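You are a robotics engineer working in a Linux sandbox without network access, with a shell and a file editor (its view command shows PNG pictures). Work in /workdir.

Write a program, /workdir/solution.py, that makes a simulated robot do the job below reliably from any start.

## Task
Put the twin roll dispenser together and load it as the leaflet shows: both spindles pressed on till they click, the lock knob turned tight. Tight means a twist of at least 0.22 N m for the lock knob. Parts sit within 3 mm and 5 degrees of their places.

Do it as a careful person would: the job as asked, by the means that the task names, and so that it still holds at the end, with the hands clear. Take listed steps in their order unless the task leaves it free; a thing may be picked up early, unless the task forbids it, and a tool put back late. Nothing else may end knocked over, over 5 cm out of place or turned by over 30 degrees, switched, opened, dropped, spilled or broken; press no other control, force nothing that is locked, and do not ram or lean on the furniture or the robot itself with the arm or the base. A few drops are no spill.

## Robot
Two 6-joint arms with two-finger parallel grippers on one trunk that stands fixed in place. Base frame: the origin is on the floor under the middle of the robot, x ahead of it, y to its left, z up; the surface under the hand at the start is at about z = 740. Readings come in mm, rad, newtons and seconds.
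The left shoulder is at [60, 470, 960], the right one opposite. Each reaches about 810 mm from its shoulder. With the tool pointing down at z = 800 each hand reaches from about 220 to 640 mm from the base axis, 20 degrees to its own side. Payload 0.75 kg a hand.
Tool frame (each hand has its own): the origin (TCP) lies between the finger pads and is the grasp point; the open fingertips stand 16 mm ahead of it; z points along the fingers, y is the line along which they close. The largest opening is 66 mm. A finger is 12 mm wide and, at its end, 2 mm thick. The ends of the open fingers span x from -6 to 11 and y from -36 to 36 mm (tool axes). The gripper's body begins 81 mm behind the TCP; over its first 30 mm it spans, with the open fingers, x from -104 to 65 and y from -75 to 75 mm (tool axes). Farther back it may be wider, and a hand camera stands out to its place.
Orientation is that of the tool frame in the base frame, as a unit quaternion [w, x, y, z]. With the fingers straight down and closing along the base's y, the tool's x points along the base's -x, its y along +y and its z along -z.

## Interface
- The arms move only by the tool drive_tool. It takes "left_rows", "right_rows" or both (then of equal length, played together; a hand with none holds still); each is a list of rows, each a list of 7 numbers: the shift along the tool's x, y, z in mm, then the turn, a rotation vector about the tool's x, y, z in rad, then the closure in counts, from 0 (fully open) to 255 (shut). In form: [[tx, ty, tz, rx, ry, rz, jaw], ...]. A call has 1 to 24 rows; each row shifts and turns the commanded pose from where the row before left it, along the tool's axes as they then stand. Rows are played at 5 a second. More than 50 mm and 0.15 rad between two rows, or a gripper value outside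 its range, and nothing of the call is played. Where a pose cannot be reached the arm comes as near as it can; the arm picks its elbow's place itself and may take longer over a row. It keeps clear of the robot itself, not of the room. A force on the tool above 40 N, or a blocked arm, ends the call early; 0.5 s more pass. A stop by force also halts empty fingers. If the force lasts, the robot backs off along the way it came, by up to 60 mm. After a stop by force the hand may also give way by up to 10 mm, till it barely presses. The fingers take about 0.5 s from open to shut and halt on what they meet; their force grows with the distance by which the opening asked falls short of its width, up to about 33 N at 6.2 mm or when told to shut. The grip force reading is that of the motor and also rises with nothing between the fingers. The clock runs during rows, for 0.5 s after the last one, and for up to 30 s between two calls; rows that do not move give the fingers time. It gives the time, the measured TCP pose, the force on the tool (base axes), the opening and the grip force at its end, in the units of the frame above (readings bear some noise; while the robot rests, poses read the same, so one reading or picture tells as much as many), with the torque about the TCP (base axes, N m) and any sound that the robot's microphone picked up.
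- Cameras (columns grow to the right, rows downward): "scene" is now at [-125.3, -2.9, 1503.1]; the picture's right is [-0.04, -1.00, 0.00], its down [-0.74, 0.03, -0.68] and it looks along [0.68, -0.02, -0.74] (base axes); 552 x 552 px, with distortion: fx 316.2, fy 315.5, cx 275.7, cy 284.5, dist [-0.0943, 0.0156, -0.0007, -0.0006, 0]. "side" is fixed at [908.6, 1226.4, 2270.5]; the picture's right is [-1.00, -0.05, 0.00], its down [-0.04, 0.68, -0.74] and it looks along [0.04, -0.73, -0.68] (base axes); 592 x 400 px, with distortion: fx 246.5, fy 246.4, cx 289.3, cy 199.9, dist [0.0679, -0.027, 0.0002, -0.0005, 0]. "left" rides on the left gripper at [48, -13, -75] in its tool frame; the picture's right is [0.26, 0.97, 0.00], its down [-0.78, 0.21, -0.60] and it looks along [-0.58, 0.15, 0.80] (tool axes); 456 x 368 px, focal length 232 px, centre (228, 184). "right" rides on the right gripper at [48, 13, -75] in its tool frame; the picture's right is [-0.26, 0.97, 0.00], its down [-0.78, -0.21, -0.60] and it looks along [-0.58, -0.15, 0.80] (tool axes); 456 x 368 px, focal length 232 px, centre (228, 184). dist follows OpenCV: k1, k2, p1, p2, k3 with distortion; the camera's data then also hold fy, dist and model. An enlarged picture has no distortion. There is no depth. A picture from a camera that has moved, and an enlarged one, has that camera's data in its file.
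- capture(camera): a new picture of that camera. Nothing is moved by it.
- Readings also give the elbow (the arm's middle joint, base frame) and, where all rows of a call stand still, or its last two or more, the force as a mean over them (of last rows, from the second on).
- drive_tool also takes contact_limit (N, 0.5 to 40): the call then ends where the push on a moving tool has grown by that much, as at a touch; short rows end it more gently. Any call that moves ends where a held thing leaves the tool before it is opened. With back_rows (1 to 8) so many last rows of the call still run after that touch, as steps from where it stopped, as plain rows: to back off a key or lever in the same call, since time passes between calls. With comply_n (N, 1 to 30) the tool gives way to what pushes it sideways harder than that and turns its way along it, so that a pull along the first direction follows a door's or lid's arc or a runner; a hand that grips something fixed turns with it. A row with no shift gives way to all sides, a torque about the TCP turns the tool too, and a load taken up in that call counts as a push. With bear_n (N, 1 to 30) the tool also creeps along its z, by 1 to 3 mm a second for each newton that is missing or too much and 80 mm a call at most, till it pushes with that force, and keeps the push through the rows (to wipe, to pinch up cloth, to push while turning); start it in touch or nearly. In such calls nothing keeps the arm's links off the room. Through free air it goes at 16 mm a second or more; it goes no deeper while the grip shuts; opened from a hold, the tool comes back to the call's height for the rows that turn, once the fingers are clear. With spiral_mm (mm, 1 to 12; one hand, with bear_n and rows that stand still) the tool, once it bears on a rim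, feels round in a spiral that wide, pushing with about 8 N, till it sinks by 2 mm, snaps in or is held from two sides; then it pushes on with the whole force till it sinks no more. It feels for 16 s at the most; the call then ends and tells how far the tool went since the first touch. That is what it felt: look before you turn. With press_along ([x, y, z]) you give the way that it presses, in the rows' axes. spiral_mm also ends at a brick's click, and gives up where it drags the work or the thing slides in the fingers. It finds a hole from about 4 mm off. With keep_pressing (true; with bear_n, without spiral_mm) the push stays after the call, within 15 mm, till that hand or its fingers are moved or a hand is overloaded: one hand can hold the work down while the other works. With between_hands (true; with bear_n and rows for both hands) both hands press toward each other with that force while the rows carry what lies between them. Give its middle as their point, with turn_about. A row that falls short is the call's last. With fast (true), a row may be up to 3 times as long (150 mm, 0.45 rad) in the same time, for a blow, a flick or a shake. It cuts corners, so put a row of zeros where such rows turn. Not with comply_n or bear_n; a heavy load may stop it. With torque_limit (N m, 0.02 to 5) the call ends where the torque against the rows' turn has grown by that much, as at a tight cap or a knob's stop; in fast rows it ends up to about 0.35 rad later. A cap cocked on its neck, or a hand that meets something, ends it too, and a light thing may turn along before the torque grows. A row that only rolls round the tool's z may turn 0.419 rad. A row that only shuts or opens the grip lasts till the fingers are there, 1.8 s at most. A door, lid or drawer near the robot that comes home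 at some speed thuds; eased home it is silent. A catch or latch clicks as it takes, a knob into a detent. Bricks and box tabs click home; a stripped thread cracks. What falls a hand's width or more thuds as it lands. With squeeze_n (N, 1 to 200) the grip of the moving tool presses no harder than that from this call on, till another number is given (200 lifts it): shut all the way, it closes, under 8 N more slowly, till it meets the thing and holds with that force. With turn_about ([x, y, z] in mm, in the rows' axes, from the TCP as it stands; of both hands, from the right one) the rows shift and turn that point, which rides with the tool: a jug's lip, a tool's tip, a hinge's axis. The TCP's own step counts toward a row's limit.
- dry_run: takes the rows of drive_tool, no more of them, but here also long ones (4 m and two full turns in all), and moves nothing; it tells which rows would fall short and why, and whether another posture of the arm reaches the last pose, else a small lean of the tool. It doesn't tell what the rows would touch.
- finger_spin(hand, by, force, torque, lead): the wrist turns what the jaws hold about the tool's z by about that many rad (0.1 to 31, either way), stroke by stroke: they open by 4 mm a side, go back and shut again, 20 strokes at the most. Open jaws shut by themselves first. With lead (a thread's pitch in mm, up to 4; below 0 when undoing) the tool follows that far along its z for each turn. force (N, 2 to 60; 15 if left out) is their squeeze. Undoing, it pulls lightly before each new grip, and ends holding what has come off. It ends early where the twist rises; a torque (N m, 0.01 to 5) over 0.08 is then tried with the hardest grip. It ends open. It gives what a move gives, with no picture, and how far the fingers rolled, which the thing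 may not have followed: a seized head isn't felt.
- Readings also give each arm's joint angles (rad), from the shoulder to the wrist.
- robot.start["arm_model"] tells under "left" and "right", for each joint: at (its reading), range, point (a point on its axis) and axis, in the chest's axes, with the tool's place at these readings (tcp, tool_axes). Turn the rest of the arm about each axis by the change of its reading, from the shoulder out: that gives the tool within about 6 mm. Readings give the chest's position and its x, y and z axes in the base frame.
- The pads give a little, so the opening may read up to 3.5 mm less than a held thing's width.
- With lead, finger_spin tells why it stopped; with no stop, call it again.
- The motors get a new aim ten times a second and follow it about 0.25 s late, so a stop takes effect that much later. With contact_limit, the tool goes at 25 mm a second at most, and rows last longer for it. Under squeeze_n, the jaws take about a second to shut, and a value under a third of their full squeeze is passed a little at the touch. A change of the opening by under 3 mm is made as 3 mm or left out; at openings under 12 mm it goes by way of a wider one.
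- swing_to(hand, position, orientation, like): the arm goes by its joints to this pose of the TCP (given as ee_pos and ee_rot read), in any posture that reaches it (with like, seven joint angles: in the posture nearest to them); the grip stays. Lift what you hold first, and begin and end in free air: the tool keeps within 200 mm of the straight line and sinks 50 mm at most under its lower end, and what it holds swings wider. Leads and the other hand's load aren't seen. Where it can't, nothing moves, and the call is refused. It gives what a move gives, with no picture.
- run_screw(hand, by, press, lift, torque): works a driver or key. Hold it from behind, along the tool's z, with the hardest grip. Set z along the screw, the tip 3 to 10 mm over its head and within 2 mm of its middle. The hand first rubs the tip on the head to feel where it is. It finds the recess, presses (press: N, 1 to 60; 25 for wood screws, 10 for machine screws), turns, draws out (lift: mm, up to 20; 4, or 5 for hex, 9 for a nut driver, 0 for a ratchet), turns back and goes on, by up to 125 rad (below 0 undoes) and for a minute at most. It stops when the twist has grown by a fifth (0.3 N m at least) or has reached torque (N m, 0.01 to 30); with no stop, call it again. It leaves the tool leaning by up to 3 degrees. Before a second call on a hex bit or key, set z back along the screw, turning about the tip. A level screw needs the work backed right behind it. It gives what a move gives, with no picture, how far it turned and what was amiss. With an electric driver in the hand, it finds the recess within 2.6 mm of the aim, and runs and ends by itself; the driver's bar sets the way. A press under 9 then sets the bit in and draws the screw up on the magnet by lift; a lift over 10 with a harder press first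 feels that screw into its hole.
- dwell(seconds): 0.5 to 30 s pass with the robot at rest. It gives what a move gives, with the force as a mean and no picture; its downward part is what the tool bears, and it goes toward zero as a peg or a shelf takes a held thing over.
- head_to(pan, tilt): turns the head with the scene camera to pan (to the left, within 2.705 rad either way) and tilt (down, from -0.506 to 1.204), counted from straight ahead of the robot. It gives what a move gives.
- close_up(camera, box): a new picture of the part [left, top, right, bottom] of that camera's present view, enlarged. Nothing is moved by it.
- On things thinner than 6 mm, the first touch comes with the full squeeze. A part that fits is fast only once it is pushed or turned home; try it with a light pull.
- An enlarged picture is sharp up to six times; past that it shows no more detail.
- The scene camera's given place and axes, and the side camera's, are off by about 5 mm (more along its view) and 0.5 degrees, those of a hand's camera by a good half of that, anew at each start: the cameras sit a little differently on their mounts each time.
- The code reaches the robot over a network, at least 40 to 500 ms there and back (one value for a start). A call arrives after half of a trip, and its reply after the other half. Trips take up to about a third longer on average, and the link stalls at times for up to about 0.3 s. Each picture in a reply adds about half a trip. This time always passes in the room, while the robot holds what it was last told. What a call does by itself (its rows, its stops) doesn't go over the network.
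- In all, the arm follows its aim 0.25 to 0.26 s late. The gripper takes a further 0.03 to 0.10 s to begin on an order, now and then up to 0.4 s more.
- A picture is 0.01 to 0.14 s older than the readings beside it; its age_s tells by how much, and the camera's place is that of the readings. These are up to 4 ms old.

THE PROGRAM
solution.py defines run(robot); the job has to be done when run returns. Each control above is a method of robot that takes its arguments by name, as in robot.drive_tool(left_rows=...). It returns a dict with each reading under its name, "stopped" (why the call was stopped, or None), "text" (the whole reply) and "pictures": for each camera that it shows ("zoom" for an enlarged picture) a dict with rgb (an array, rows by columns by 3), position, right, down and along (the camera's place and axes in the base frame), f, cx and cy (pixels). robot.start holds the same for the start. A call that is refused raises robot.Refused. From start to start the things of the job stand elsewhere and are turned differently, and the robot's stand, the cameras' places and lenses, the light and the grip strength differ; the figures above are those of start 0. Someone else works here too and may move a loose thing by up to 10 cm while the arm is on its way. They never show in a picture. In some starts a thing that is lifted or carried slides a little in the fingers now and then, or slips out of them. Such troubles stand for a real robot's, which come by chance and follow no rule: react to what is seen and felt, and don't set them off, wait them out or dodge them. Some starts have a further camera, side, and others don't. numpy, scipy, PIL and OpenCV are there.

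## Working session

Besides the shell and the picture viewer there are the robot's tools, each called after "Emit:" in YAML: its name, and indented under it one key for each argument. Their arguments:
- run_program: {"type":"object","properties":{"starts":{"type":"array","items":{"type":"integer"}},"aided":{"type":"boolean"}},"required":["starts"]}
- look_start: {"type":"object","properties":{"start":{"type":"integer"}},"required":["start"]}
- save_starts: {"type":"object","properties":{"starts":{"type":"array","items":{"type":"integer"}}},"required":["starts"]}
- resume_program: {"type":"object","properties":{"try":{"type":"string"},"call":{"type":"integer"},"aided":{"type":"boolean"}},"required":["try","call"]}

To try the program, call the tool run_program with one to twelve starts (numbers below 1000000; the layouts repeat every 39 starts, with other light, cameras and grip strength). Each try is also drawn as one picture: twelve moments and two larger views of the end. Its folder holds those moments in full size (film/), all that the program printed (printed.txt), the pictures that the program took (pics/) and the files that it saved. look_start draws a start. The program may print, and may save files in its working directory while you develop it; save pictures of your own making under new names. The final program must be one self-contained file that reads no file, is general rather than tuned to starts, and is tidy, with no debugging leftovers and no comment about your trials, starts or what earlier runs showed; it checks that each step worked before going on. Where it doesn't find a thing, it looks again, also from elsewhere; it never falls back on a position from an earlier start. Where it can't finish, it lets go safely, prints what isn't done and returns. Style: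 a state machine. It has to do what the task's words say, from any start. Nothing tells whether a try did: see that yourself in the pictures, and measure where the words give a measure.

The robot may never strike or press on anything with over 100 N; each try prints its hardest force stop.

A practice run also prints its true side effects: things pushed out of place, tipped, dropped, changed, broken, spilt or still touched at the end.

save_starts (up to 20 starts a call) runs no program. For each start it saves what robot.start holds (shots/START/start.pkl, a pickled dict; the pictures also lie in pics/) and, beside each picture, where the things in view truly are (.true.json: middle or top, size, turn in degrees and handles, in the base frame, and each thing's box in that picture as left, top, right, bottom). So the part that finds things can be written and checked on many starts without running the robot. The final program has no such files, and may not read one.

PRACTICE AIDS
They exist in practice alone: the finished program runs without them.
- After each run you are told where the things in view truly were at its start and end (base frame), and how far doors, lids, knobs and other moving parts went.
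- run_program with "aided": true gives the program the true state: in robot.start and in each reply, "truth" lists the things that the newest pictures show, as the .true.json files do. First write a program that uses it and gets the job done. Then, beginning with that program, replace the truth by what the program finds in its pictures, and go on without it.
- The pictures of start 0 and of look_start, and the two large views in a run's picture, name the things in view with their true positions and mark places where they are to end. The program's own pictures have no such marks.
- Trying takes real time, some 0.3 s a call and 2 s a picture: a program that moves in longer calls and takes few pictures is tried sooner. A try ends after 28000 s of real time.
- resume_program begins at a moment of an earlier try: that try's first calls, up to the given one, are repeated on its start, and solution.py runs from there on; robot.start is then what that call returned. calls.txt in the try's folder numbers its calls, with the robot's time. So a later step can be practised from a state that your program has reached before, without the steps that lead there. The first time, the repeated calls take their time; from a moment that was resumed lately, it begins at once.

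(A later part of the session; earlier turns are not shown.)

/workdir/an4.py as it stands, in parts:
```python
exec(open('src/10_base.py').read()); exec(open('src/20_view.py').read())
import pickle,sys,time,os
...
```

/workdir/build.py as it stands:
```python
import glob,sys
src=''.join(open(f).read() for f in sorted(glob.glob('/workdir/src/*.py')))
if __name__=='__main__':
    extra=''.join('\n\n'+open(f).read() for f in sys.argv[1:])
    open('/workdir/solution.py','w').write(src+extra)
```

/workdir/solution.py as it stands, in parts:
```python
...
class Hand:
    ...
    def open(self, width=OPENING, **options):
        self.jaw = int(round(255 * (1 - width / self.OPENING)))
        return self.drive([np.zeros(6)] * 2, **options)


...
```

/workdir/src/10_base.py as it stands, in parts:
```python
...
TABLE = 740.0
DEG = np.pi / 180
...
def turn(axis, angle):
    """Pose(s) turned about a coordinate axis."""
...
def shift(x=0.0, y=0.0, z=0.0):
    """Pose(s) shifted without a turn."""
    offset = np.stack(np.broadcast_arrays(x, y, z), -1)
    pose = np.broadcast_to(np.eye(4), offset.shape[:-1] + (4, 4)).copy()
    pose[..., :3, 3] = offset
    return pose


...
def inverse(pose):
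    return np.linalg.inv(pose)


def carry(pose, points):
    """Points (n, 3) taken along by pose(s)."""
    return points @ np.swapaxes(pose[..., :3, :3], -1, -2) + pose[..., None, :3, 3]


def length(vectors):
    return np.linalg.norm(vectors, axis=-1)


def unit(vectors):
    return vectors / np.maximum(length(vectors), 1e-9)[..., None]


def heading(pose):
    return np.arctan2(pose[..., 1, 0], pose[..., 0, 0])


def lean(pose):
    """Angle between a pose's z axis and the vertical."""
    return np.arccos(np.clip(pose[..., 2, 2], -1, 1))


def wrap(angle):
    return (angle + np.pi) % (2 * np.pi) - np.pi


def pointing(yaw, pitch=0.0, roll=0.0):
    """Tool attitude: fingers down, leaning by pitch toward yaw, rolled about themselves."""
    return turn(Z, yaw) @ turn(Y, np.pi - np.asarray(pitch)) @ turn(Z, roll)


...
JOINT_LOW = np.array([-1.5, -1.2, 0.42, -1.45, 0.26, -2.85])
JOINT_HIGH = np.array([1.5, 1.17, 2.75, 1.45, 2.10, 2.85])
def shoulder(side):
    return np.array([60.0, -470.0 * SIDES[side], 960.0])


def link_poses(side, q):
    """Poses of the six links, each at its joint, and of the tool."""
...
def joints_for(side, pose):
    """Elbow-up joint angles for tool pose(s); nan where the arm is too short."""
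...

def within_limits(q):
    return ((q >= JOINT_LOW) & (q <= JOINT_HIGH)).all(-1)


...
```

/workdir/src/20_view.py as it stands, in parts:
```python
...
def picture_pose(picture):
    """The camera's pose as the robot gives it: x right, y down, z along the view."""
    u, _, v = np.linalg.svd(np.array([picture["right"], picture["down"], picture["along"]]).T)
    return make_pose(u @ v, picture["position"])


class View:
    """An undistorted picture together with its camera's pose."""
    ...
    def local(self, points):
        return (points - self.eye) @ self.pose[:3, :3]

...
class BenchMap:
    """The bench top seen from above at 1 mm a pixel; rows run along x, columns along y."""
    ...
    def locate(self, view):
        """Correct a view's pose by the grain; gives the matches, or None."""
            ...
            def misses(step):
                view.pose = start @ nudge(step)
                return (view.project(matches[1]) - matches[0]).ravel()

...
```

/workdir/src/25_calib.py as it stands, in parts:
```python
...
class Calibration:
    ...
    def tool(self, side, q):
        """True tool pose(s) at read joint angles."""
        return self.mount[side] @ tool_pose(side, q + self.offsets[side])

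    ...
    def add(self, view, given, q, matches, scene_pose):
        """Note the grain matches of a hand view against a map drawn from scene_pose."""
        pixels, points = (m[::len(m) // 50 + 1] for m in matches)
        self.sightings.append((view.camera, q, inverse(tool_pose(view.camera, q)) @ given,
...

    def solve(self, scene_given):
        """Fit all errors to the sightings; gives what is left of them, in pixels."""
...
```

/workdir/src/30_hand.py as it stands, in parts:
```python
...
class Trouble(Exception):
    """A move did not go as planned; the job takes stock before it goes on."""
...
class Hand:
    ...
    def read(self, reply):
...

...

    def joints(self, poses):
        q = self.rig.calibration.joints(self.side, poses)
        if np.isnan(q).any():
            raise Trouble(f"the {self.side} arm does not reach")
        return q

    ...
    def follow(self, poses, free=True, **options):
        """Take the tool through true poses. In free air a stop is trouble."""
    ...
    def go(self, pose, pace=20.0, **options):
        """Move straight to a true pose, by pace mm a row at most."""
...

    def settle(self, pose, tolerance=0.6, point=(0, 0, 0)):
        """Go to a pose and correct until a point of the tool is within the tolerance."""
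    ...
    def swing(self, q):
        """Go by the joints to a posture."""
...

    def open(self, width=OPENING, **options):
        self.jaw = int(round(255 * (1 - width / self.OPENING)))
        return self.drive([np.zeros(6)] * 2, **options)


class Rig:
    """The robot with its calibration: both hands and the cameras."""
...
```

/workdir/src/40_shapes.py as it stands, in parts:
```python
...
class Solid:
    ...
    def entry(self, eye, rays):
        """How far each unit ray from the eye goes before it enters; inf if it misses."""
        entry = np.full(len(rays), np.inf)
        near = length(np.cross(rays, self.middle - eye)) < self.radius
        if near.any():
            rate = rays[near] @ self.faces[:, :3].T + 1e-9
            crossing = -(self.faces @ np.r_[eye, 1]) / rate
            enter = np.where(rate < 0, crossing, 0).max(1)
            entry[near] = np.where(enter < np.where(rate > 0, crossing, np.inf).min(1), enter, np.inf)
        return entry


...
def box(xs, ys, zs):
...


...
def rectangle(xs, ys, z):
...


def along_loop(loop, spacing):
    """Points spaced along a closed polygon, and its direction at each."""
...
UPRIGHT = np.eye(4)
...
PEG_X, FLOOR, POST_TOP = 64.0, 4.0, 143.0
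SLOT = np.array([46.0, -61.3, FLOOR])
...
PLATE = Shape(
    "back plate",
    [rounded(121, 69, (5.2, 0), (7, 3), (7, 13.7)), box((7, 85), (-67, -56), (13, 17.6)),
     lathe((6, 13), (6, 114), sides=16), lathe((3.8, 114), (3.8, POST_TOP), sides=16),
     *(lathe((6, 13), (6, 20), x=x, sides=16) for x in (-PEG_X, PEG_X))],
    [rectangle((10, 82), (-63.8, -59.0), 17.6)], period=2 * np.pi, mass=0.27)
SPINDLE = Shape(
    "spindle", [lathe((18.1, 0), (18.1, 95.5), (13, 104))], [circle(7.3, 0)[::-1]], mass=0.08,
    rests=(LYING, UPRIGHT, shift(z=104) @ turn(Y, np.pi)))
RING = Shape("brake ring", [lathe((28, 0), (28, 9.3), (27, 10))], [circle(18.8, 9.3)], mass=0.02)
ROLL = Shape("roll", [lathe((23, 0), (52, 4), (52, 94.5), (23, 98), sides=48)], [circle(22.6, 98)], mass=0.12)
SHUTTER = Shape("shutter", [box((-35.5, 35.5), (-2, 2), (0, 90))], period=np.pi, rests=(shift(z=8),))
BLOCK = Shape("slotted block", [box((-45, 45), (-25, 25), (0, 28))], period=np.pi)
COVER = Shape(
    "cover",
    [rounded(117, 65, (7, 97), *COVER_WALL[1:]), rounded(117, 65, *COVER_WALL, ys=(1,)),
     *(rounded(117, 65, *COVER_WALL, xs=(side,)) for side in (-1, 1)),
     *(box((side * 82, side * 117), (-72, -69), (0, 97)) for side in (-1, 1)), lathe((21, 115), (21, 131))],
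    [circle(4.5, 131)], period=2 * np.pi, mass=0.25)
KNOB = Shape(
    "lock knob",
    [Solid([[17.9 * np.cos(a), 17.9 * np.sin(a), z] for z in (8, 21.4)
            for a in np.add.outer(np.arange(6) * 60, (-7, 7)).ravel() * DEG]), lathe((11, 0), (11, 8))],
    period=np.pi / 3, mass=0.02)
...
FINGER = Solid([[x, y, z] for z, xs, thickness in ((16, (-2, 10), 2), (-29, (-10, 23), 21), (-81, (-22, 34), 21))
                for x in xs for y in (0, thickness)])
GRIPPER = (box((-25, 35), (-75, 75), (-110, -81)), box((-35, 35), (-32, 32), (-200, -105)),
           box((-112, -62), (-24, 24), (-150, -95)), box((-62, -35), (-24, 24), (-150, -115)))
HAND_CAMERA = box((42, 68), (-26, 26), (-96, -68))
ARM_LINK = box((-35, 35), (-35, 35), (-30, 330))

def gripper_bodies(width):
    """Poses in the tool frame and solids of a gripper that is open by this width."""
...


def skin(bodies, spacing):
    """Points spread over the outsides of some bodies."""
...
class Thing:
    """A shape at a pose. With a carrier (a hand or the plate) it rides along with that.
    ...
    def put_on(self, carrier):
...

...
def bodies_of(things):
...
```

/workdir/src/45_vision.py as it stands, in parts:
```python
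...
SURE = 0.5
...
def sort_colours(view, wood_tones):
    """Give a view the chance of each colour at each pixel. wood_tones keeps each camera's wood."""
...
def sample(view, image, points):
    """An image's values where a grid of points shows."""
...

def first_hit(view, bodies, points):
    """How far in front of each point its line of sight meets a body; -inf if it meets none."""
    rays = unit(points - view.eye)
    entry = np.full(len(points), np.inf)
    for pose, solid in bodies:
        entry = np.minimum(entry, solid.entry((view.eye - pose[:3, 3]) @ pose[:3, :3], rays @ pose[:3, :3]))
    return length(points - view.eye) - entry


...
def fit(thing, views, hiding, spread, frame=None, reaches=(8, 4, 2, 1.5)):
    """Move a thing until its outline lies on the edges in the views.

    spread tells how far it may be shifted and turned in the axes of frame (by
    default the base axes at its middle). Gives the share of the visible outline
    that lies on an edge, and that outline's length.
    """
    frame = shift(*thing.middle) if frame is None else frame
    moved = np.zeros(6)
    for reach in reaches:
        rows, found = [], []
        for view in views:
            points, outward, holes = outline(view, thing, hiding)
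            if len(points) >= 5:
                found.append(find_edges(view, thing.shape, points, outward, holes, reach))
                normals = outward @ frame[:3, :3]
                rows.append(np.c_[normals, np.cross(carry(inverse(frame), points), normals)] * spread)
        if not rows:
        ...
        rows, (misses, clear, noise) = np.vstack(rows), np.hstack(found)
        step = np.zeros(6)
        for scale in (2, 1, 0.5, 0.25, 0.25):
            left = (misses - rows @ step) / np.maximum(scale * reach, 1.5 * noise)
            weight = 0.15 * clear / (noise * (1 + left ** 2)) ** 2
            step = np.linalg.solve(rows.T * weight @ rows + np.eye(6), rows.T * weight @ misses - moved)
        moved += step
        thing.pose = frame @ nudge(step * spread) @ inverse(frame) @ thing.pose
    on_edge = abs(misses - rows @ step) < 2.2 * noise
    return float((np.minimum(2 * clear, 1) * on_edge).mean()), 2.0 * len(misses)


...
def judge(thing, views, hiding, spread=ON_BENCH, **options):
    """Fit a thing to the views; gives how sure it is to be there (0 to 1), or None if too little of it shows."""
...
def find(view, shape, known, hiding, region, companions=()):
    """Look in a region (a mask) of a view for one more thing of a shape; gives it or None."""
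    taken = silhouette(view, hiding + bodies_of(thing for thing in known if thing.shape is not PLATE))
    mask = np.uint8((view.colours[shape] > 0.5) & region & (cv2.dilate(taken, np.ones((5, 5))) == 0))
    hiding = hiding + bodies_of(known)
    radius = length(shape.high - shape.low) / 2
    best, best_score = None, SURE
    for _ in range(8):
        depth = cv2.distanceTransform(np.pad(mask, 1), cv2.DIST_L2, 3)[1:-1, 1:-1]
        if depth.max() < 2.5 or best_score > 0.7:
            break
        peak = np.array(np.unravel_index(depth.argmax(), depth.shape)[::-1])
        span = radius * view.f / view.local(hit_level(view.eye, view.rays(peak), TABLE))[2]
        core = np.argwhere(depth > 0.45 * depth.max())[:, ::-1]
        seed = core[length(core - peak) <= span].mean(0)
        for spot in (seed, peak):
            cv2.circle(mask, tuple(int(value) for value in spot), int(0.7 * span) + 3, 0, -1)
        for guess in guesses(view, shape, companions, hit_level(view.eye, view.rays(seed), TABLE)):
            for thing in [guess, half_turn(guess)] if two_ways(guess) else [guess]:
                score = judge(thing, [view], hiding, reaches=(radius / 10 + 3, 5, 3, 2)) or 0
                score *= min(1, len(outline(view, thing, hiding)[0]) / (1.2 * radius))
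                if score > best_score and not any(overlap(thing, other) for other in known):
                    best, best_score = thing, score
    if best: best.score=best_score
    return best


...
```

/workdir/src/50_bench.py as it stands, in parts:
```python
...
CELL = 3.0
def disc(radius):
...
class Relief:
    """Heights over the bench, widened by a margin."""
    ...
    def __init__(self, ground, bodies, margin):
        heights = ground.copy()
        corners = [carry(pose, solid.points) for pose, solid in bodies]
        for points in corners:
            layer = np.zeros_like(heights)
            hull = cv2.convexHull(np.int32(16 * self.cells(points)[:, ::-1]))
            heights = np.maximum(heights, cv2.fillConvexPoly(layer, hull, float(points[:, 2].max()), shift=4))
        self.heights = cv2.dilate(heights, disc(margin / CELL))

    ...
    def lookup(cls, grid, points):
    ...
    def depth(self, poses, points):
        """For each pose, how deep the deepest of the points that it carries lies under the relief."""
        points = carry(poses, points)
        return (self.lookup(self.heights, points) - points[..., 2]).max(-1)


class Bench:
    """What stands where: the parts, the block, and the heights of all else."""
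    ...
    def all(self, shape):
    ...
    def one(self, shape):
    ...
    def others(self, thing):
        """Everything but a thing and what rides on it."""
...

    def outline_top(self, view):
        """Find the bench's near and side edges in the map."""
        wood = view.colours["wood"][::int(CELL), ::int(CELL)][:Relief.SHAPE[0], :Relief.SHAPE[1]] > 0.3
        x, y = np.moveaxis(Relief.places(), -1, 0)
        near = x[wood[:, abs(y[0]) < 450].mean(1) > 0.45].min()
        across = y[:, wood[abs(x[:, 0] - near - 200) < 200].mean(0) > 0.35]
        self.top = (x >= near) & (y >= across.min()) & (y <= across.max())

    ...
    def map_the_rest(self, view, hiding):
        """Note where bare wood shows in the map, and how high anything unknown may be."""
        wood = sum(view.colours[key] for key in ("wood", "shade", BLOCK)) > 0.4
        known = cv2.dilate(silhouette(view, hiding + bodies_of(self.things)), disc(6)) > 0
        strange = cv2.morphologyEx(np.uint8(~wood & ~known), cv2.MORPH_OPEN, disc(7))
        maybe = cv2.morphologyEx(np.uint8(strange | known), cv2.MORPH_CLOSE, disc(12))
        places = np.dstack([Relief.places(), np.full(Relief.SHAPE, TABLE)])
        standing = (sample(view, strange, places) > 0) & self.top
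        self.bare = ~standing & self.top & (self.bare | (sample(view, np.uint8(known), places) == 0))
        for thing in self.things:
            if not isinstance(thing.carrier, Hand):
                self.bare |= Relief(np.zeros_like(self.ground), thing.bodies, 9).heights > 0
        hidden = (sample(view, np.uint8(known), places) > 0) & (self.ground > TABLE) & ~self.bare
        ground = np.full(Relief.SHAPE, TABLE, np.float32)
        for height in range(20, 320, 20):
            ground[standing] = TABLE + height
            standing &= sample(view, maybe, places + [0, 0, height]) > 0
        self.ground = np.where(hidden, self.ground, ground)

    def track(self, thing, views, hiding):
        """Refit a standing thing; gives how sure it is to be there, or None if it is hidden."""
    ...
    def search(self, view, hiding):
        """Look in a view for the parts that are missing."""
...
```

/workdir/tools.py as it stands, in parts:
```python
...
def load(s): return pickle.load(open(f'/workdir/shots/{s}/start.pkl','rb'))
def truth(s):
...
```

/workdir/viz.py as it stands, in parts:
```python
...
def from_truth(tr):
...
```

```bash
cd /workdir; python3 - <<'E'
import pickle,tools
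L=pickle.load(open('runs/010_start1/log.pkl','rb'))
for k,a,r in L:
    if k=='drive_tool': print({x:(y if x not in('pictures','truth') else '..') for x,y in r.items()}); break
print(tools.load(0)['arm_model']['right'])
E
grep -rh -i -o "sound[^\"]\{0,80\}" runs/*/printed.txt | sort | uniq -c | head; cat exp_base.py | head -40; cat runs/006_start0/solution.py | tail -40
```

```text
{'stopped': None, 'text': "time: 42.3\nleft_ee_pos: [378.9, 80.4, 969.9]\nleft_ee_rot: [0.002, 0.863, 0.505, 0.001]\nleft_ft_force: [6.7, -8.9, 1.2]\nleft_mean force: [6.85, -7.89, 1.3]\nleft_wrist_torque: [0.1, 0.15, 0.0]\nleft_grip_width: 65.9\nleft_finger_force: 0.1\nleft_joint angles: [0.887, 0.531, 0.0, 1.103, -0.003, 1.503, -1.197]\nleft_elbow: [189.1, 313.0, 1188.7]\nright_ee_pos: [229.5, -639.1, 1079.7]\nright_ee_rot: [-0.001, 0.383, 0.924, 0.0]\nright_ft_force: [1.8, -0.8, -0.8]\nright_mean force: [1.08, -0.78, 0.32]\nright_wrist_torque: [0.03, 0.01, -0.01]\nright_grip_width: 65.9\nright_finger_force: 0.1\nright_joint angles: [-0.784, -0.393, 0.0, 1.899, 0.0, 1.637, 0.0]\nright_elbow: [17.9, -427.9, 1260.0]\nleft joints allow a turn about the tool's z of: [1.745, -4.189]\nchest position: [-0.0, -0.1, 960.0]\nchest axes: [[1.0, 0.0, 0.0], [0.0, 1.0, 0.0], [0.0, 0.0, 1.0]]\nhead pan, tilt: [-0.023, 0.997]", 'time': 42.3, 'left_ee_pos': [378.9, 80.4, 969.9], 'left_ee_rot': [0.002, 0.863, 0.505, 0.001], 'left_ft_force': [6.7, -8.9, 1.2], 'left_mean force': [6.85, -7.89, 1.3], 'left_wrist_torque': [0.1, 0.15, 0.0], 'left_grip_width': 65.9, 'left_finger_force': 0.1, 'left_joint angles': [0.887, 0.531, 0.0, 1.103, -0.003, 1.503, -1.197], 'left_elbow': [189.1, 313.0, 1188.7], 'right_ee_pos': [229.5, -639.1, 1079.7], 'right_ee_rot': [-0.001, 0.383, 0.924, 0.0], 'right_ft_force': [1.8, -0.8, -0.8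], 'right_mean force': [1.08, -0.78, 0.32], 'right_wrist_torque': [0.03, 0.01, -0.01], 'right_grip_width': 65.9, 'right_finger_force': 0.1, 'right_joint angles': [-0.784, -0.393, 0.0, 1.899, 0.0, 1.637, 0.0], 'right_elbow': [17.9, -427.9, 1260.0], "left joints allow a turn about the tool's z of": [1.745, -4.189], 'chest position': [-0.0, -0.1, 960.0], 'chest axes': [[1.0, 0.0, 0.0], [0.0, 1.0, 0.0], [0.0, 0.0, 1.0]], 'head pan, tilt': [-0.023, 0.997], 'truth': '..', 'pictures': '..'}
{'at': [0.95208, 0.50388, 0.0, 0.95871, 0.00052, 1.69611, 0.94719], 'range': [[-3.05433, 3.05433], [-1.81514, 1.22173], [0.0, 0.0], [0.03491, 3.10669], [-3.05433, 3.05433], [-1.8326, 2.19911], [-3.05433, 3.05433]], 'point': [[60.0, -470.0, -48.1], [60.0, -470.0, 0.0], [60.0, -470.0, 0.0], [174.2, -309.5, 234.0], [289.6, -147.5, 255.6], [347.2, -66.5, 266.4], [346.1, -68.0, 161.6]], 'axis': [[0.0, 0.0, 1.0], [-0.8147, 0.5799, 0.0], [0.0, 0.0, 0.0], [-0.8147, 0.5799, 0.0], [0.5765, 0.8099, 0.1081], [-0.8147, 0.5799, 0.0006], [-0.0104, -0.0136, -0.9999]], 'slides': [False, False, False, False, False, False, False], 'tcp': [345.2, -69.2, 66.7], 'tool_axes': [[-0.9999, -0.0042, 0.0096], [-0.0044, 0.9999, -0.0135], [-0.0096, -0.0136, -0.9999]]}
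import numpy as np, pickle, time
from scipy.spatial.transform import Rotation as Rot
np.set_printoptions(precision=2,suppress=True,linewidth=200)
def qR(q): return Rot.from_quat([q[1],q[2],q[3],q[0]]).as_matrix()
def Rq(R):
    x,y,z,w=Rot.from_matrix(R).as_quat(); return [float(w),float(x),float(y),float(z)]
def rv(v): return Rot.from_rotvec(v).as_matrix()
def lg(R): return Rot.from_matrix(R).as_rotvec()
DOWN=np.diag([-1.,1,-1])
def tool(yaw,pitch=0):
    """yaw: direction the camera looks; pitch>0: fingers lean along that direction"""
    return rv([0,0,np.radians(yaw)])@rv([0,-np.radians(pitch),0])@DOWN
class X:
    def __init__(s,robot):
        s.r=robot; s.last=robot.start; s.log=[]
        s.cmd={h:s.pose(h) for h in('left','right')}; s.jaw={'left':0,'right':0}
    def pose(s,h): return np.array(s.last[h+'_ee_pos'],float),qR(s.last[h+'_ee_rot'])
    def rec(s,tag,r,h=None):
        if 'time' in r: s.last=r
        s.log.append((tag,{k:v for k,v in r.items()},dict(s.cmd),dict(s.last,pictures=None)))
        if h:
            p,R=s.pose(h); c,C=s.cmd[h]
            print(tag,'t',r['time'],'p',p,'err',p-c,np.degrees(lg(R@C.T)),'F',r[h+'_ft_force'],'T',r[h+'_wrist_torque'],'w',r[h+'_grip_width'],r[h+'_finger_force'],r['stopped'],list(r.get('pictures',{})),[k for k in r if k not in s.r.start and k!='truth'])
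        return r
    def swing(s,h,p,R,**k):
        s.cmd[h]=(np.array(p,float),R)
        return s.rec('swing',s.r.swing_to(hand=h,position=list(map(float,p)),orientation=Rq(R),**k),h)
    def go(s,h,p=None,R=None,jaw=None,step=30,hold=0,n=None,**k):
        c,C=s.cmd[h]; p=c if p is None else np.array(p,float); R=C if R is None else R
        if jaw is not None: s.jaw[h]=jaw
        w=lg(C.T@R)
        n=n or int(max(1,np.ceil(np.linalg.norm(p-c)/step),np.ceil(np.linalg.norm(w)/0.14)))
        rows=[]
        for i in range(n):
            Ci=C@rv(w*i/n); rows.append([*map(float,Ci.T@(p-c)/n),*map(float,w/n),s.jaw[h]])
        rows+=[[0,0,0,0,0,0,s.jaw[h]]]*hold
        s.cmd[h]=(p,R)
        while rows:
            r=s.rec('go',s.r.drive_tool(**{h+'_rows':rows[:24]},**k),h); rows=rows[24:]
        return r
    for X_ in (370,640):
        for Y in (-500,-250,0,250,500):
            u=proj(c,[X_,Y,740]); x.zoom('scene',[u[0]-60,u[1]-60,u[0]+60,u[1]+60],'tile')
    return c
def sw(x,h,p,R):
    q=ik(h,p,R); return x.swing(h,p,R,like=[q[0],q[1],0,*q[2:]])
def zoomat(x,h,c,P,r,tag):
    u=proj(c,P); s=r*c['f']/((np.array(P)-c['position'])@c['along']); H,W=c['rgb'].shape[:2]
    return x.zoom(h,[max(0,u[0]-s*W/H),max(0,u[1]-s),min(W,u[0]+s*W/H),min(H,u[1]+s)],tag)
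def run(robot):
    x=X(robot)
    x.swing('left',[230,640,1080],tool(45)); x.swing('right',[230,-640,1080],tool(-45))
    sc=tiles(x)
    x.zoom('scene',[288,232,326,262],'leaf')
    def look(h,p,R,targets,via=True):
        if via: x.go(h,[*x.cmd[h][0][:2],990]); sw(x,h,[p[0],p[1],990],R)
        x.go(h,p,R); x.go(h); x.go(h); c=x.cap(h,h)['pictures'][h]
        for n,P,r in targets:
            try: zoomat(x,h,c,P,r,n)
            except robot.Refused as e: print(e)
    plate=[('slot',[420,-48,755],50),('peg',[480,-64,750],30),('corner',[404,-128,750],30)]
    look('right',[430,-95,830],tool(45),plate)
    look('right',[400,-110,800],tool(45,30),plate+[('post',[480,0,865],30)])
    look('right',[455,-25,915],tool(45,10),[('post',[480,0,870],25)])
    look('right',[426,-402,915],tool(0),[('boss',[426,-402,865],35)])
    look('right',[360,-402,900],tool(0,20),[('boss',[426,-402,865],35)])
    look('right',[284,-88,815],tool(60),[('knob',[284,-88,755],30)])
    look('right',[309,-197,880],tool(60),[('shutter',[309,-197,800],60)])
    x.go('right',[309,-197,990]); sw(x,'right',[330,-100,1000],tool(0))
    for j in (0,100,200,255):
        x.go('right',jaw=j,hold=2); x.cap('right','fing')
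    x.go('right',jaw=0)
    look('left',[431,402,890],tool(0),[('roll',[431,402,838],65)])
    look('left',[300,306,800],tool(-20),[('ring',[300,306,748],40)])
    look('left',[470,215,800],tool(170,-10),[('spindle',[434,220,758],35),('spindle',[382,224,758],70)])
    x.go('left',[470,215,1000])
    sw(x,'left',[330,170,1050],tool(-60,45))
    for y in (0,90,135,-45):
        sw(x,'right',[330,-100,1000],tool(y)); x.go('right'); c=x.cap('left','grip')['pictures']['left']; zoomat(x,'left',c,[330,-100,1100],150,'gripz'); zoomat(x,'scene',sc,[330,-100,1100],150,'gripz'); zoomat(x,'scene',sc,[330,-100,1030],60,'gripz')
    x.save(); print('.'*1500)
```

```bash
cd /workdir; python3 - <<'E'
import re
def sub(f,a,b):
    s=open(f).read(); assert a in s,(f,a); open(f,'w').write(s.replace(a,b,1))
# base
s=open('src/10_base.py').read()
s=s[:s.index('def within_limits')]+'''def within_limits(q, slack=0.0):
    return ((q >= JOINT_LOW - slack) & (q <= JOINT_HIGH + slack)).all(-1)


def strain(q):
    """How awkward postures are: 0 well inside the joints' limits, inf beyond them."""
    room = np.minimum(q - JOINT_LOW, JOINT_HIGH - q)
    cost = np.square(np.maximum(1 - room / 0.35, 0)).sum(-1) + 0.15 * q[..., 3] ** 2
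    return np.where(within_limits(q), cost, np.inf)
'''
open('src/10_base.py','w').write(s)
sub('src/45_vision.py',"    if best: best.score=best_score\n","")
sub('src/40_shapes.py','''box((-62, -35), (-24, 24), (-150, -115)))
HAND_CAMERA = box((42, 68), (-26, 26), (-96, -68))
''','''box((-62, -35), (-24, 24), (-150, -115)),
           box((42, 68), (-26, 26), (-96, -68)))
''')
sub('src/40_shapes.py','box((-35, 35), (-32, 32), (-200, -105))','box((-35, 35), (-32, 32), (-235, -105))')
sub('src/45_vision.py','''    moved = np.zeros(6)
''','''    moved, before = np.zeros(6), thing.pose
''')
sub('src/45_vision.py','''    on_edge = abs(''','''    if not thing.shape.period:
        thing.pose = thing.pose @ turn(Z, -heading(inverse(before) @ thing.pose))
    on_edge = abs(''')
sub('src/30_hand.py','''    def joints(self, poses):''','''    def bodies(self, camera):
        """What of this arm may hide things from a camera."""
        bodies = [(self.pose @ pose, solid) for pose, solid in gripper_bodies(self.width)]
        if camera == self.side:
            return bodies[:2]
        return bodies + [(link, ARM_LINK) for link in link_poses(self.side, self.q)[1:3]]

    def joints(self, poses):''')
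E
cat > src/60_plan.py <<'E'


# ----------------------------------------------------------------- planning

@dataclass
class Handling:
    """How a kind of part is held.

    One of the spots (in the part's frame) is brought to one of the contacts (in the
    tool frame) with the fingers leaning by one of the pitches (degrees). They come
    and go with the opening, and hold the width with the squeeze (N).
    """
    spots: list
    contacts: list
    pitches: range
    width: float
    opening: float
    squeeze: float = 200.0


HANDLING = {
    PLATE: Handling([(0, 0, 131)], [(4, 0, 7)], range(-30, 46, 15), 8, 36),
    SPINDLE: Handling([(0, 0, 68)], [(4, 0, 4)], range(-70, 71, 10), 36, 54),
    RING: Handling([(0, 0, 5)], [(4, 0, 13)], range(-30, 41, 10), 56, 66),
    ROLL: Handling([(0, 0, 90)], [(4, -36, 5), (4, 36, 5)], range(-30, 31, 10), 32, 46, 18),
    SHUTTER: Handling([(x, 0, 80) for x in (-26, 0, 26)], [(4, 0, 8)], range(-40, 41, 10), 4, 14),
    COVER: Handling([(0, 0, 123)], [(4, 0, 10)], range(-30, 41, 10), 42, 60),
    KNOB: Handling([(0, 0, 15)], [(0, 0, 7)], range(-30, 31, 30), 33, 50),
}
PICK_HOVER = 50.0
PARKED = np.array([-0.78, -0.39, 1.9, 0.0, 1.63, 0.0])


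@dataclass(eq=False)
class Seat:
    """A part's place in the plate's frame.

    The part starts to go in at mouth above it, and may be let go from drop above it.
    """
    shape: Shape
    pose: np.ndarray
    mouth: float
    drop: float = 0.0
    part: Thing = None

    def goals(self):
        """The poses in the plate's frame in which a part fills this seat."""
        period = 15 * DEG if self.shape is KNOB else self.shape.period or 15 * DEG
        return self.pose @ turn(Z, np.arange(0, 2 * np.pi - 0.01, period))


def leaflet():
    """The seats in the order in which they are filled."""
    pegs = (-PEG_X, PEG_X)
    return [*(Seat(SPINDLE, shift(x, 0, FLOOR), 16) for x in pegs),
            *(Seat(RING, shift(x, 0, FLOOR), 104, 30) for x in pegs),
            *(Seat(ROLL, shift(x, 0, FLOOR + 10), 94, 26) for x in pegs),
            Seat(SHUTTER, shift(*SLOT), 13.6),
            Seat(COVER, shift(z=FLOOR), POST_TOP - FLOOR),
            Seat(KNOB, shift(z=FLOOR + 131), 8)]


@dataclass(eq=False)
class Move:
    """A hand takes a thing by a grip (the tool's pose in the thing's frame) to a goal.

    With a seat the goal is in the plate's frame; without one it is a spot on the bench.
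    The hand lets go from rise above the goal.
    """
    cost: float
    hand: Hand
    thing: Thing
    grip: np.ndarray
    goal: np.ndarray
    rise: float
    seat: Seat = None

    @property
    def hover(self):
        return self.seat.mouth + 7 if self.seat else 12.0


def hand_points(width):
    return skin(gripper_bodies(width), 11)


def grips_for(thing):
    """Tool poses in a thing's frame by which it can be taken as it stands."""
    way, pose = HANDLING[thing.shape], thing.pose
    if 45 * DEG < lean(pose) < 135 * DEG:
        yaws = np.arctan2(pose[1, 2], pose[0, 2]) + np.array([0, np.pi])
    else:
        apart = {SHUTTER: 180, KNOB: 60}.get(thing.shape, 15)
        yaws = heading(pose) + np.arange(0, 360, apart) * DEG
    attitudes = pointing(yaws[:, None], np.array(way.pitches) * DEG).reshape(-1, 4, 4)
    tools = np.concatenate([shift(*spot) @ attitudes @ shift(*-np.array(contact))
                            for spot in carry(pose, np.array(way.spots)) for contact in way.contacts])
    tips = carry(tools, FINGER.points[FINGER.points[:, 2] > 0])[..., 2].min(1)
    return inverse(pose) @ shift(z=np.maximum(TABLE + 1.5 - tips, 0)) @ tools


def route(hand, start, end, points, reliefs):
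    """Tool poses from start to end that keep the points clear of the bench's load, or None.

    The tool rises straight up, crosses by the joints and comes straight down.
    """
    first, last = hand.rig.calibration.joints(hand.side, np.array([start, end]))
    if np.isnan([first, last]).any():
        return None
    rows = int((abs(last - first) / (0.06, 0.1, 0.1, 0.12, 0.12, 0.12)).max()) + 3
    share = np.linspace(0, 1, 3 * rows + 1)
    apart = abs(share - share[:, None]) * 3 * rows
    for relief, tuck in itertools.product(reliefs, (0, 0.3, 0.6)):
        bulge = np.outer(np.sin(np.pi * share), (0, -tuck, tuck, 0, 0, 0))
        poses = hand.rig.calibration.tool(hand.side, first + np.outer(share, last - first) + bulge)
        need = np.maximum(relief.depth(poses, points) + 1.3 * relief.margin, 0)
        lift = (need - 14 * np.maximum(apart - 1, 0)).max(1)
        lift = np.minimum(np.maximum.accumulate(lift), np.maximum.accumulate(lift[::-1])[::-1])
        up, down = (np.linspace(0, height, int(height / 16) + 2) for height in lift[[0, -1]])
        path = np.concatenate([shift(z=up) @ start, (shift(z=lift) @ poses)[::3], shift(z=down[::-1]) @ end])
        if within_limits(hand.rig.calibration.joints(hand.side, path), 0.08).all():
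            return path
    return None


class Planner:
    """Finds moves for one thing among all the others."""

    def __init__(self, rig, bench, thing):
        self.rig, self.bench, self.thing = rig, bench, thing
        self.tight, self.near, self.wide = (bench.relief(margin, without=thing) for margin in (3, 9, 21))
        self.points = hand_points(HANDLING[thing.shape].opening)
        self.held = isinstance(thing.carrier, Hand)
        self.hands = [thing.carrier] if self.held else list(rig.hands.values())
        self.grips = inverse(thing.local)[None] if self.held else grips_for(thing)

    def strain(self, hand, tools):
        return strain(self.rig.calibration.joints(hand.side, tools))

    def effort(self, hand, tools, cost, hover, drop=0.0):
        """Add to the cost of tool poses what it takes to get there; also gives how far above them the hand must stop."""
        cost = cost + self.strain(hand, tools) + self.strain(hand, shift(z=hover) @ tools) + 0.6 * (np.pi - lean(tools)) ** 2
        tried = np.isfinite(cost) & (cost <= np.sort(cost, axis=None)[:1500][-1])
        rise, crowded = np.full(cost.shape, np.inf), np.zeros(cost.shape)
        rise[tried] = np.maximum(self.tight.depth(tools[tried], self.points) + 1, 0)
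        crowded[tried] = self.near.depth(tools[tried], self.points) > rise[tried]
        return np.where(rise <= drop, cost + rise / 25 + crowded, np.inf), rise

    def moves(self, goals, goal_costs, seat=None):
        """The best few moves of each hand to one of the goals."""
        frame = self.bench.one(PLATE).pose if seat else UPRIGHT
        hover, drop = (seat.mouth + 10, seat.drop) if seat else (PICK_HOVER, 0)
        for hand in self.hands:
            picking = 0 if self.held else self.effort(hand, self.thing.pose @ self.grips, 0, PICK_HOVER)[0]
            cost, rise = self.effort(hand, frame @ goals[:, None] @ self.grips,
                                     goal_costs[:, None] + picking + self.grip_costs(self.grips, seat), hover, drop)
            for index in np.argsort(cost, axis=None)[:40]:
                i, j = np.unravel_index(index, cost.shape)
                if np.isfinite(cost[i, j]):
                    yield Move(cost[i, j], hand, self.thing, self.grips[j], goals[i], rise[i, j], seat)

    def grip_costs(self, grips, seat):
        """The knob is screwed on with the fingers along its axis; the cover hangs best gripped across."""
        if self.thing.shape is KNOB and seat:
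            return np.where(lean(grips) > 170 * DEG, 0, np.inf)
        if self.thing.shape is COVER:
            return 0.5 * grips[:, 0, 1] ** 2
        return np.zeros(len(grips))

    def to_seats(self, seats):
        return [move for seat in seats for move in self.moves(seat.goals(), np.zeros(len(seat.goals())), seat)]

    def free_spots(self, yaws, spacing, room):
        """Poses in which the thing would rest on bare wood with some room around it."""
        shape = self.thing.shape
        x, y = np.mgrid[260:640:spacing, -640:640:spacing].reshape(2, -1, 1)
        spots = (shift(x, y, TABLE) @ turn(Z, yaws) @ shape.rests[0]).reshape(-1, 4, 4)
        free = cv2.erode(np.uint8(self.bench.bare), disc(9 / CELL)) > 0
        free &= self.bench.relief(room, without=self.thing).heights <= TABLE
        footprint = skin([(UPRIGHT, box(*zip(shape.low, shape.high)))], 24)
        if shape.rests[0][2, 2] > 0.5:
            footprint = footprint[footprint[:, 2] < 1]
        return spots[Relief.lookup(free, carry(spots, footprint)).all(1)]

    def to_better_reach(self, limit):
        """Moves that bring the plate where both arms work well."""
        spots = self.free_spots(heading(self.thing.pose) + np.arange(-90, 91, 12.5) * DEG + 2.5 * DEG, 15, 21)
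        costs = remoteness(spots) + 3 * np.maximum(abs(wrap(heading(spots) - heading(self.thing.pose))) - 0.1, 0)
        costs += length(spots[:, :3, 3] - self.thing.pose[:3, 3]) / 400
        costs += self.bench.relief(45, without=self.thing).depth(spots, along_loop(
            rectangle((-128, 128), (-76, 76), 0), 20)[0]).clip(0, 100) / 100 if len(spots) else 0
        best = [i for i in np.argsort(costs)[:40] if remoteness(spots[i]) < limit]
        return list(self.moves(spots[best], costs[best])) if best else []

    def to_stopover(self, seats):
        """Moves that put the thing down where a hand can take it on to one of the seats."""
        spots = self.free_spots(np.arange(0, 360, 45) * DEG, 30, 30)
        if self.thing.shape is SHUTTER or not len(spots):
            return []
        spots = spots[np.random.default_rng(0).permutation(len(spots))[:500]]
        grips = grips_for(Thing(self.thing.shape, spots[0]))
        goals = self.bench.one(PLATE).pose @ np.concatenate([seat.goals() for seat in seats])
        onward = np.full(len(spots), np.inf)
        for hand in self.rig.hands.values():
            fitting = self.effort(hand, goals[:, None] @ grips, self.grip_costs(grips, seats[0]),
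                                  seats[0].mouth + 10, seats[0].drop)[0].min(0)
            tools = spots[:, None] @ grips
            picking = self.strain(hand, tools) + self.strain(hand, shift(z=PICK_HOVER) @ tools)
            onward = np.minimum(onward, (fitting + picking + 0.6 * (np.pi - lean(tools)) ** 2).min(1))
        return list(self.moves(spots, onward))

    def carrying(self, move, start):
        """The route by which a move carries its thing from a tool pose to above its goal, or None."""
        frame = self.bench.one(PLATE).pose if move.seat else UPRIGHT
        load = [self.thing, *(other for other in self.bench.things if other.carrier is self.thing)]
        into_tool = inverse(self.thing.pose @ move.grip)
        points = np.vstack([self.points, carry(into_tool, skin(bodies_of(load), 16))])
        return route(move.hand, start, shift(z=move.hover) @ frame @ move.goal @ move.grip, points, (self.wide, self.near))

    def works(self, move):
        """Whether the hand gets to the thing and with it to the goal."""
        pick = self.thing.pose @ move.grip
        parked = self.rig.calibration.tool(move.hand.side, PARKED)
        return self.carrying(move, pick) is not None and (self.held or route(
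            move.hand, parked, shift(z=PICK_HOVER) @ pick, self.points, (self.wide, self.near)) is not None)


def remoteness(plate_poses):
    """How far a plate stands from where both arms work best; inf where the knob could not be turned."""
    right, left = (length(plate_poses[..., :2, 3] - shoulder(side)[:2]) for side in ("right", "left"))
    cost = (np.maximum(right - 470, 0) / 70) ** 2 + (np.maximum(left - 560, 0) / 80) ** 2
    return np.where(right < 545, cost, np.inf)
E
python3 - <<'E'
def sub(f,a,b):
    s=open(f).read(); assert a in s,(f,a); open(f,'w').write(s.replace(a,b,1))
f='/workdir/src/50_bench.py'
sub(f,'''        heights = ground.copy()
        corners = [carry(pose, solid.points) for pose, solid in bodies]
        for points in corners:
''','''        heights = ground
        for pose, solid in bodies:
            points = carry(pose, solid.points)
''')
sub(f,"        self.heights = cv2.dilate(heights, disc(margin / CELL))","        self.heights, self.margin = cv2.dilate(heights, disc(margin / CELL)), margin")
sub(f,'''        points = carry(poses, points)
        return (self.lookup(self.heights, points) - points[..., 2]).max(-1)
''','''        depths = [np.zeros(0)]
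        for first in range(0, len(poses), 200):
            carried = carry(poses[first:first + 200], points)
            depths.append((self.lookup(self.heights, carried) - carried[..., 2]).max(-1))
        return np.concatenate(depths)
''')
sub(f,'''    def outline_top(self, view):
        """Find the bench's near and side edges in the map."""
        wood = view.colours["wood"][::int(CELL), ::int(CELL)][:Relief.SHAPE[0], :Relief.SHAPE[1]] > 0.3
        x, y = np.moveaxis(Relief.places(), -1, 0)
''','''    def outline_top(self, view):
        """Find the bench's near and side edges in the map."""
        places = np.dstack([Relief.places(), np.full(Relief.SHAPE, TABLE)])
        wood, x, y = sample(view, view.colours["wood"], places) > 0.3, places[..., 0], places[..., 1]
''')
sub(f,"        self.top = (x >= near) & (y >= across.min()) & (y <= across.max())","        self.top = (x >= near + 6) & (y >= across.min() + 6) & (y <= across.max() - 6)")
sub(f,'''        strange = cv2.morphologyEx(np.uint8(~wood & ~known), cv2.MORPH_OPEN, disc(7))
''','''        strange = cv2.morphologyEx(np.uint8(~wood & ~known & view.rgb.any(2)), cv2.MORPH_OPEN, disc(7))
''')
E
cat > src/70_job.py <<'E'


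# ------------------------------------------------------------------ the job

# Postures for the calibration, for the right arm: x, y, z, then pitch, tilt and roll in degrees.
TOUR = ((340, -470, 960, 0, 0, 0), (330, -250, 1000, -15, 0, 0), (380, -80, 950, 0, 0, -69),
        (420, -130, 960, 22, 0, 75), (520, -300, 950, 15, 0, 143), (520, -440, 960, 0, 0, -143),
        (450, -540, 1000, -10, 0, 75), (400, -350, 950, 0, 22, 29), (420, -220, 950, 0, -22, -29),
        (470, -30, 960, 35, 0, 0))


def tour_posture(x, y, z, pitch, tilt, roll):
    facing = turn(Z, np.arctan2(*(np.array([x, y]) - shoulder("right")[:2])[::-1]))
    return joints_for("right", shift(x, y, z) @ facing @ turn(X, tilt * DEG) @ pointing(0, pitch * DEG, roll * DEG))


def around(points, margin):
    """Corners of a box around some points."""
    return np.array(list(itertools.product(*zip(points.min(0) - margin, points.max(0) + margin))))


class Job:
    """The state machine. Each state is a method that does its work and returns the next state."""

    def __init__(self, robot):
        self.rig, self.bench, self.seats = Rig(robot), Bench(), leaflet()
        self.wood_tones, self.move, self.setbacks = {}, None, 0

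    def run(self, state):
        while state:
            try:
                state = state()
            except Trouble as trouble:
                print(trouble)
                state = self.recover

    # -------- helpers

    @property
    def plate(self):
        return self.bench.one(PLATE)

    def open_seats(self):
        """The empty seats of the leaflet's present step."""
        empty = [seat for seat in self.seats if not seat.part]
        return [seat for seat in empty if seat.shape is empty[0].shape]

    def load_of(self, hand):
        return next((thing for thing in self.bench.things if thing.carrier is hand), None)

    def travel(self, hand, pose):
        """Take a hand and what it holds over everything to a pose."""
        load = self.load_of(hand)
        points = hand_points(hand.width)
        if load:
            points = np.vstack([points, carry(inverse(hand.pose), skin(load.bodies, 16))])
        path = route(hand, hand.pose, pose, points, [self.bench.relief(margin, without=load) for margin in (21, 9, 3)])
        if path is None:
            raise Trouble(f"there is no way for the {hand.side} hand")
        hand.follow(path)

    def park(self, hand):
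        if abs(hand.q - PARKED).max() > 0.1:
            self.travel(hand, self.rig.calibration.tool(hand.side, PARKED))
            hand.swing(PARKED)

    def look(self, camera, points):
        view = self.rig.view(camera, points)
        return [sort_colours(view, self.wood_tones)] if view else []

    def arms(self):
        return [body for hand in self.rig.hands.values() for body in hand.bodies("scene")]

    def goal(self, height=0.0):
        """The pose of the moved thing at some height over its goal."""
        return shift(z=height) @ (self.plate.pose if self.move.seat else UPRIGHT) @ self.move.goal

    def tool_at(self, height):
        return self.goal(height) @ inverse(self.move.thing.local)

    def height(self):
        return self.move.thing.pose[2, 3] - self.goal()[2, 3]

    def confirm_hold(self):
        hand, thing = self.move.hand, self.move.thing
        if not -5 - 8 * (thing.shape is ROLL) < hand.width - HANDLING[thing.shape].width < 6 or hand.width < 1:
            raise Trouble(f"the {thing.shape.name} is not in the hand")

    # -------- states

    def calibrate(self):
        """Fit the errors of the cameras and the arms to the grain of the bench."""
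        rig = self.rig
        for hand in rig.hands.values():
            hand.swing(PARKED)
        tiles = [rig.picture("scene", around(np.array([[x, y, TABLE]]), (125, 125, 0)))
                 for x in (370, 660) for y in range(-560, 561, 280)]
        given = picture_pose(tiles[0])
        grain = BenchMap([View("scene", tile, given) for tile in tiles])
        for side, hand in rig.hands.items():
            for stop in TOUR:
                hand.swing(tour_posture(*stop))
                picture = rig.picture(side)
                view = View(side, picture, picture_pose(picture))
                matches = grain.locate(view)
                if matches:
                    rig.calibration.add(view, picture_pose(picture), hand.q, matches, given)
            hand.swing(PARKED)
        rig.calibration.solve(given)
        return self.survey

    def survey(self):
        """With the arms out of the way, find where everything stands."""
        bench = self.bench
        for hand in self.rig.hands.values():
            self.park(hand)
        tiles = [self.rig.view("scene", around(np.array([[560, y, TABLE]]), (350, 190, 0)))
                 for y in (-185, 185, -555, 555)]
        view = sort_colours(BenchMap(tiles).view, self.wood_tones)
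        if not bench.top.any():
            bench.outline_top(view)
        for thing in [thing for thing in bench.things if not thing.carrier and thing.shape is not BLOCK]:
            score = bench.track(thing, [view], self.arms())
            if score is not None and score < SURE:
                bench.things.remove(thing)
        bench.search(view, self.arms())
        bench.map_the_rest(view, self.arms())
        return self.choose

    def choose(self):
        """Plan the next move: a part to its seat or to a stopover, or the plate into better reach."""
        seats = self.open_seats()
        if not seats:
            return None
        loose = [thing for thing in self.bench.all(seats[0].shape) if thing.carrier is not self.plate]
        if not self.plate or not loose:
            raise Trouble(f"the {(seats[0].shape if self.plate else PLATE).name} is not to be seen")
        held = [thing for thing in loose if thing.carrier]
        planners = [Planner(self.rig, self.bench, thing) for thing in held or loose]
        ways = [(planners, Planner.to_seats, seats), (planners, Planner.to_stopover, seats)]
        if not held and np.isinf(remoteness(self.plate.pose)):
            limit = 1.5 if seats[0].shape in (SPINDLE, RING) else np.inf
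            ways.insert(0, ([Planner(self.rig, self.bench, self.plate)], Planner.to_better_reach, limit))
        for candidates, way, argument in ways:
            options = [(move, planner) for planner in candidates for move in way(planner, argument)]
            for move, planner in sorted(options, key=lambda option: option[0].cost)[:40]:
                if planner.works(move):
                    self.move = move
                    return self.transport if held else self.approach
        raise Trouble(f"there is no way to fit the {seats[0].shape.name}")

    def approach(self):
        """Bring the open hand over the thing and see that it is still there."""
        move, hand, thing = self.move, self.move.hand, self.move.thing
        hand.jaw = hand.counts(HANDLING[thing.shape].opening)
        self.travel(hand, shift(z=PICK_HOVER) @ thing.pose @ move.grip)
        before = thing.middle
        score = self.bench.track(thing, self.look(hand.side, around(thing.points, 15)), hand.bodies(hand.side))
        if (score or 0) < SURE or length(thing.middle - before) > 10:
            raise Trouble(f"the {thing.shape.name} is no longer where it was")
        return self.grip

    def grip(self):
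        move, hand, thing = self.move, self.move.hand, self.move.thing
        way, pick = HANDLING[thing.shape], thing.pose @ move.grip
        hand.settle(shift(z=PICK_HOVER - 10) @ pick, 1.5)
        hand.go(shift(z=4) @ pick, 10)
        hand.settle(pick, 1.0)
        hand.open(0, squeeze_n=way.squeeze)
        self.confirm_hold()
        thing.put_on(hand)
        thing.local = shift(y=inverse(move.grip)[1, 3] - thing.local[1, 3]) @ thing.local
        hand.load = thing.shape.mass
        return self.transport

    def transport(self):
        move, hand = self.move, self.move.hand
        move.grip = inverse(move.thing.local)
        path = Planner(self.rig, self.bench, move.thing).carrying(move, hand.pose)
        if path is None:
            raise Trouble(f"there is no way to carry the {move.thing.shape.name}")
        hand.follow(path)
        self.confirm_hold()
        return self.align

    def align(self):
        """See how the thing lies in the hand and where the plate is, and set it right over its goal."""
        move, hand, thing = self.move, self.move.hand, self.move.thing
        for _ in range(3):
            points = around(np.vstack([thing.points, self.plate.points]) if move.seat else thing.points, 8)
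            views = self.look(hand.side, points) + self.look("scene", points)
            if move.seat:
                score = self.bench.track(self.plate, views, self.arms())
                if score is not None and score < SURE:
                    raise Trouble("the back plate is no longer where it was")
            judge(thing, views, self.arms() + bodies_of(other for other in self.bench.things if other is not thing),
                  IN_HAND, frame=hand.pose)
            miss = length(carry(thing.pose, thing.shape.points) - carry(self.goal(move.hover), thing.shape.points)).max()
            hand.settle(self.tool_at(move.hover), 0.5, thing.local[:3, 3])
            if miss < 3:
                break
        return self.insert

    def insert(self):
        move, hand = self.move, self.move.hand
        hand.go(self.tool_at(move.rise - 2), 5, free=False)
        return self.release

    def release(self):
        move, hand, thing = self.move, self.move.hand, self.move.thing
        hand.open(HANDLING[thing.shape].opening)
        thing.put_on(self.plate if move.seat else None)
        thing.pose, hand.load = self.goal(), 0.0
        if move.seat:
            move.seat.part = thing
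        return self.survey

    def recover(self):
        return None


def run(robot):
    job = Job(robot)
    job.run(job.calibrate)
E
python3 - <<'E'
def sub(f,a,b):
    s=open(f).read(); assert a in s,(f,a); open(f,'w').write(s.replace(a,b,1))
sub('/workdir/src/30_hand.py','''    def open(self, width=OPENING, **options):
        self.jaw = int(round(255 * (1 - width / self.OPENING)))
''','''    def counts(self, width):
        return int(round(255 * (1 - width / self.OPENING)))

    def open(self, width, **options):
        self.jaw = self.counts(width)
''')
sub('/workdir/src/45_vision.py','''    rays = unit(points - view.eye)
    entry = np.full(len(points), np.inf)
    for pose, solid in bodies:
        entry = np.minimum(entry, solid.entry((view.eye - pose[:3, 3]) @ pose[:3, :3], rays @ pose[:3, :3]))
''','''    rays = unit(points - view.eye)
    entry = np.full(len(points), np.inf)
    for pose, solid in bodies:
        entry = np.minimum(entry, solid.entry((view.eye - pose[:3, 3]) @ pose[:3, :3], rays @ pose[:3, :3]))
''')
sub('/workdir/src/40_shapes.py','''        """How far each unit ray from the eye goes before it enters; inf if it misses."""
        entry = np.full(len(rays), np.inf)
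        near = length(np.cross(rays, self.middle - eye)) < self.radius
        if near.any():
''','''        """How far each unit ray from the eye goes before it enters; inf if it misses or starts inside."""
        entry = np.full(len(rays), np.inf)
        near = length(np.cross(rays, self.middle - eye)) < self.radius
        if near.any() and (self.faces @ np.r_[eye, 1]).max() > 0:
''')
E
```

```text
(no output)
```

```bash
cd /workdir; cat > simplan.py <<'E'
import build,sys,time,tools; exec(build.src)
exec(open('viz.py').read())
np.set_printoptions(precision=2,suppress=True,linewidth=200)
class FakeRobot:
    Refused=Exception
    def __init__(s,k): s.start=tools.load(k)
def setup(k):
    J=Job(FakeRobot(k)); tr=tools.truth(k); B=J.bench; B.things=from_truth(tr)
    P=Relief.places(); near=min(t.points[:,0].min() for t in B.things)-25
    B.top=(P[...,0]>near)&(abs(P[...,1])<720)
    for t in tr:
        if 'leaflet' in t['name']:
            s=t['size']; B.ground=Relief(B.ground,[(shift(*t['centre'][:2],TABLE)@turn(Z,t['yaw']*DEG),box((-s[0]/2,s[0]/2),(-s[1]/2,s[1]/2),(0,t['foot_top_z'][1]-TABLE)))],3).heights
    B.bare=B.top&(B.ground<=TABLE)
    for h in J.rig.hands.values(): h.q=PARKED.copy()
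    return J
def play(k):
    J=setup(k); out=[]; t0=time.time()
    for n in range(20):
        try:
            if J.choose() is None: break
        except Trouble as e: out.append('FAIL '+str(e)); break
        m=J.move; t=m.thing; tool=J.goal()@m.grip
        ab={PLATE:'P',SPINDLE:'s',RING:'r',ROLL:'R',SHUTTER:'Sh',COVER:'C',KNOB:'k'}[t.shape]
        d='%s%s%.1f/%d'%(ab,m.hand.side[0].upper() if 0 else '<' if m.hand.side=='left' else '>',m.cost,round(180-lean(tool)/DEG))
        if m.rise: d+='^%d'%m.rise
        if not m.seat: d='['+d+' %d,%d'%tuple(m.goal[:2,3])+(' %d°'%(wrap(heading(m.goal)-heading(t.pose))/DEG) if t.shape is PLATE else '')+']'
        out.append(d); t.put_on(J.plate if m.seat else None); t.pose=J.goal()
        if m.seat: m.seat.part=t
    print(k,'%.0fs'%(time.time()-t0),' '.join(out),flush=True)
if __name__=='__main__':
    for k in (map(int,sys.argv[1:]) if len(sys.argv)>1 else range(39)): play(k)
E
export OMP_NUM_THREADS=1 OPENBLAS_NUM_THREADS=1; python3 simplan.py 0 1 2 3
```

```text
0 1s s<3.7/60 FAIL there is no way to fit the spindle
1 7s [s<1.0/0 313,523] s<1.2/50 [s<1.8/0 328,410] [s<1.8/0 328,410] [s<1.8/0 328,410] [s<1.8/0 328,410] [s<1.8/0 328,410] [s<1.8/0 328,410] [s<1.8/0 328,410] [s<1.8/0 328,410] [s<1.8/0 328,410] [s<1.8/0 328,410] [s<1.8/0 328,410] [s<1.8/0 328,410] [s<1.8/0 328,410] [s<1.8/0 328,410] [s<1.8/0 328,410] [s<1.8/0 328,410] [s<1.8/0 328,410] [s<1.8/0 328,410]
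2 2s s>2.3/60 s<4.5/60 [P>3.6/30 395,-55 12°] r<0.5/10^9 FAIL there is no way to fit the brake ring
3 4s s>2.4/60 [s<2.5/10 298,470] s<2.4/50 [r<0.6/0 320,50] r>0.6/20^9 FAIL there is no way to fit the brake ring
```

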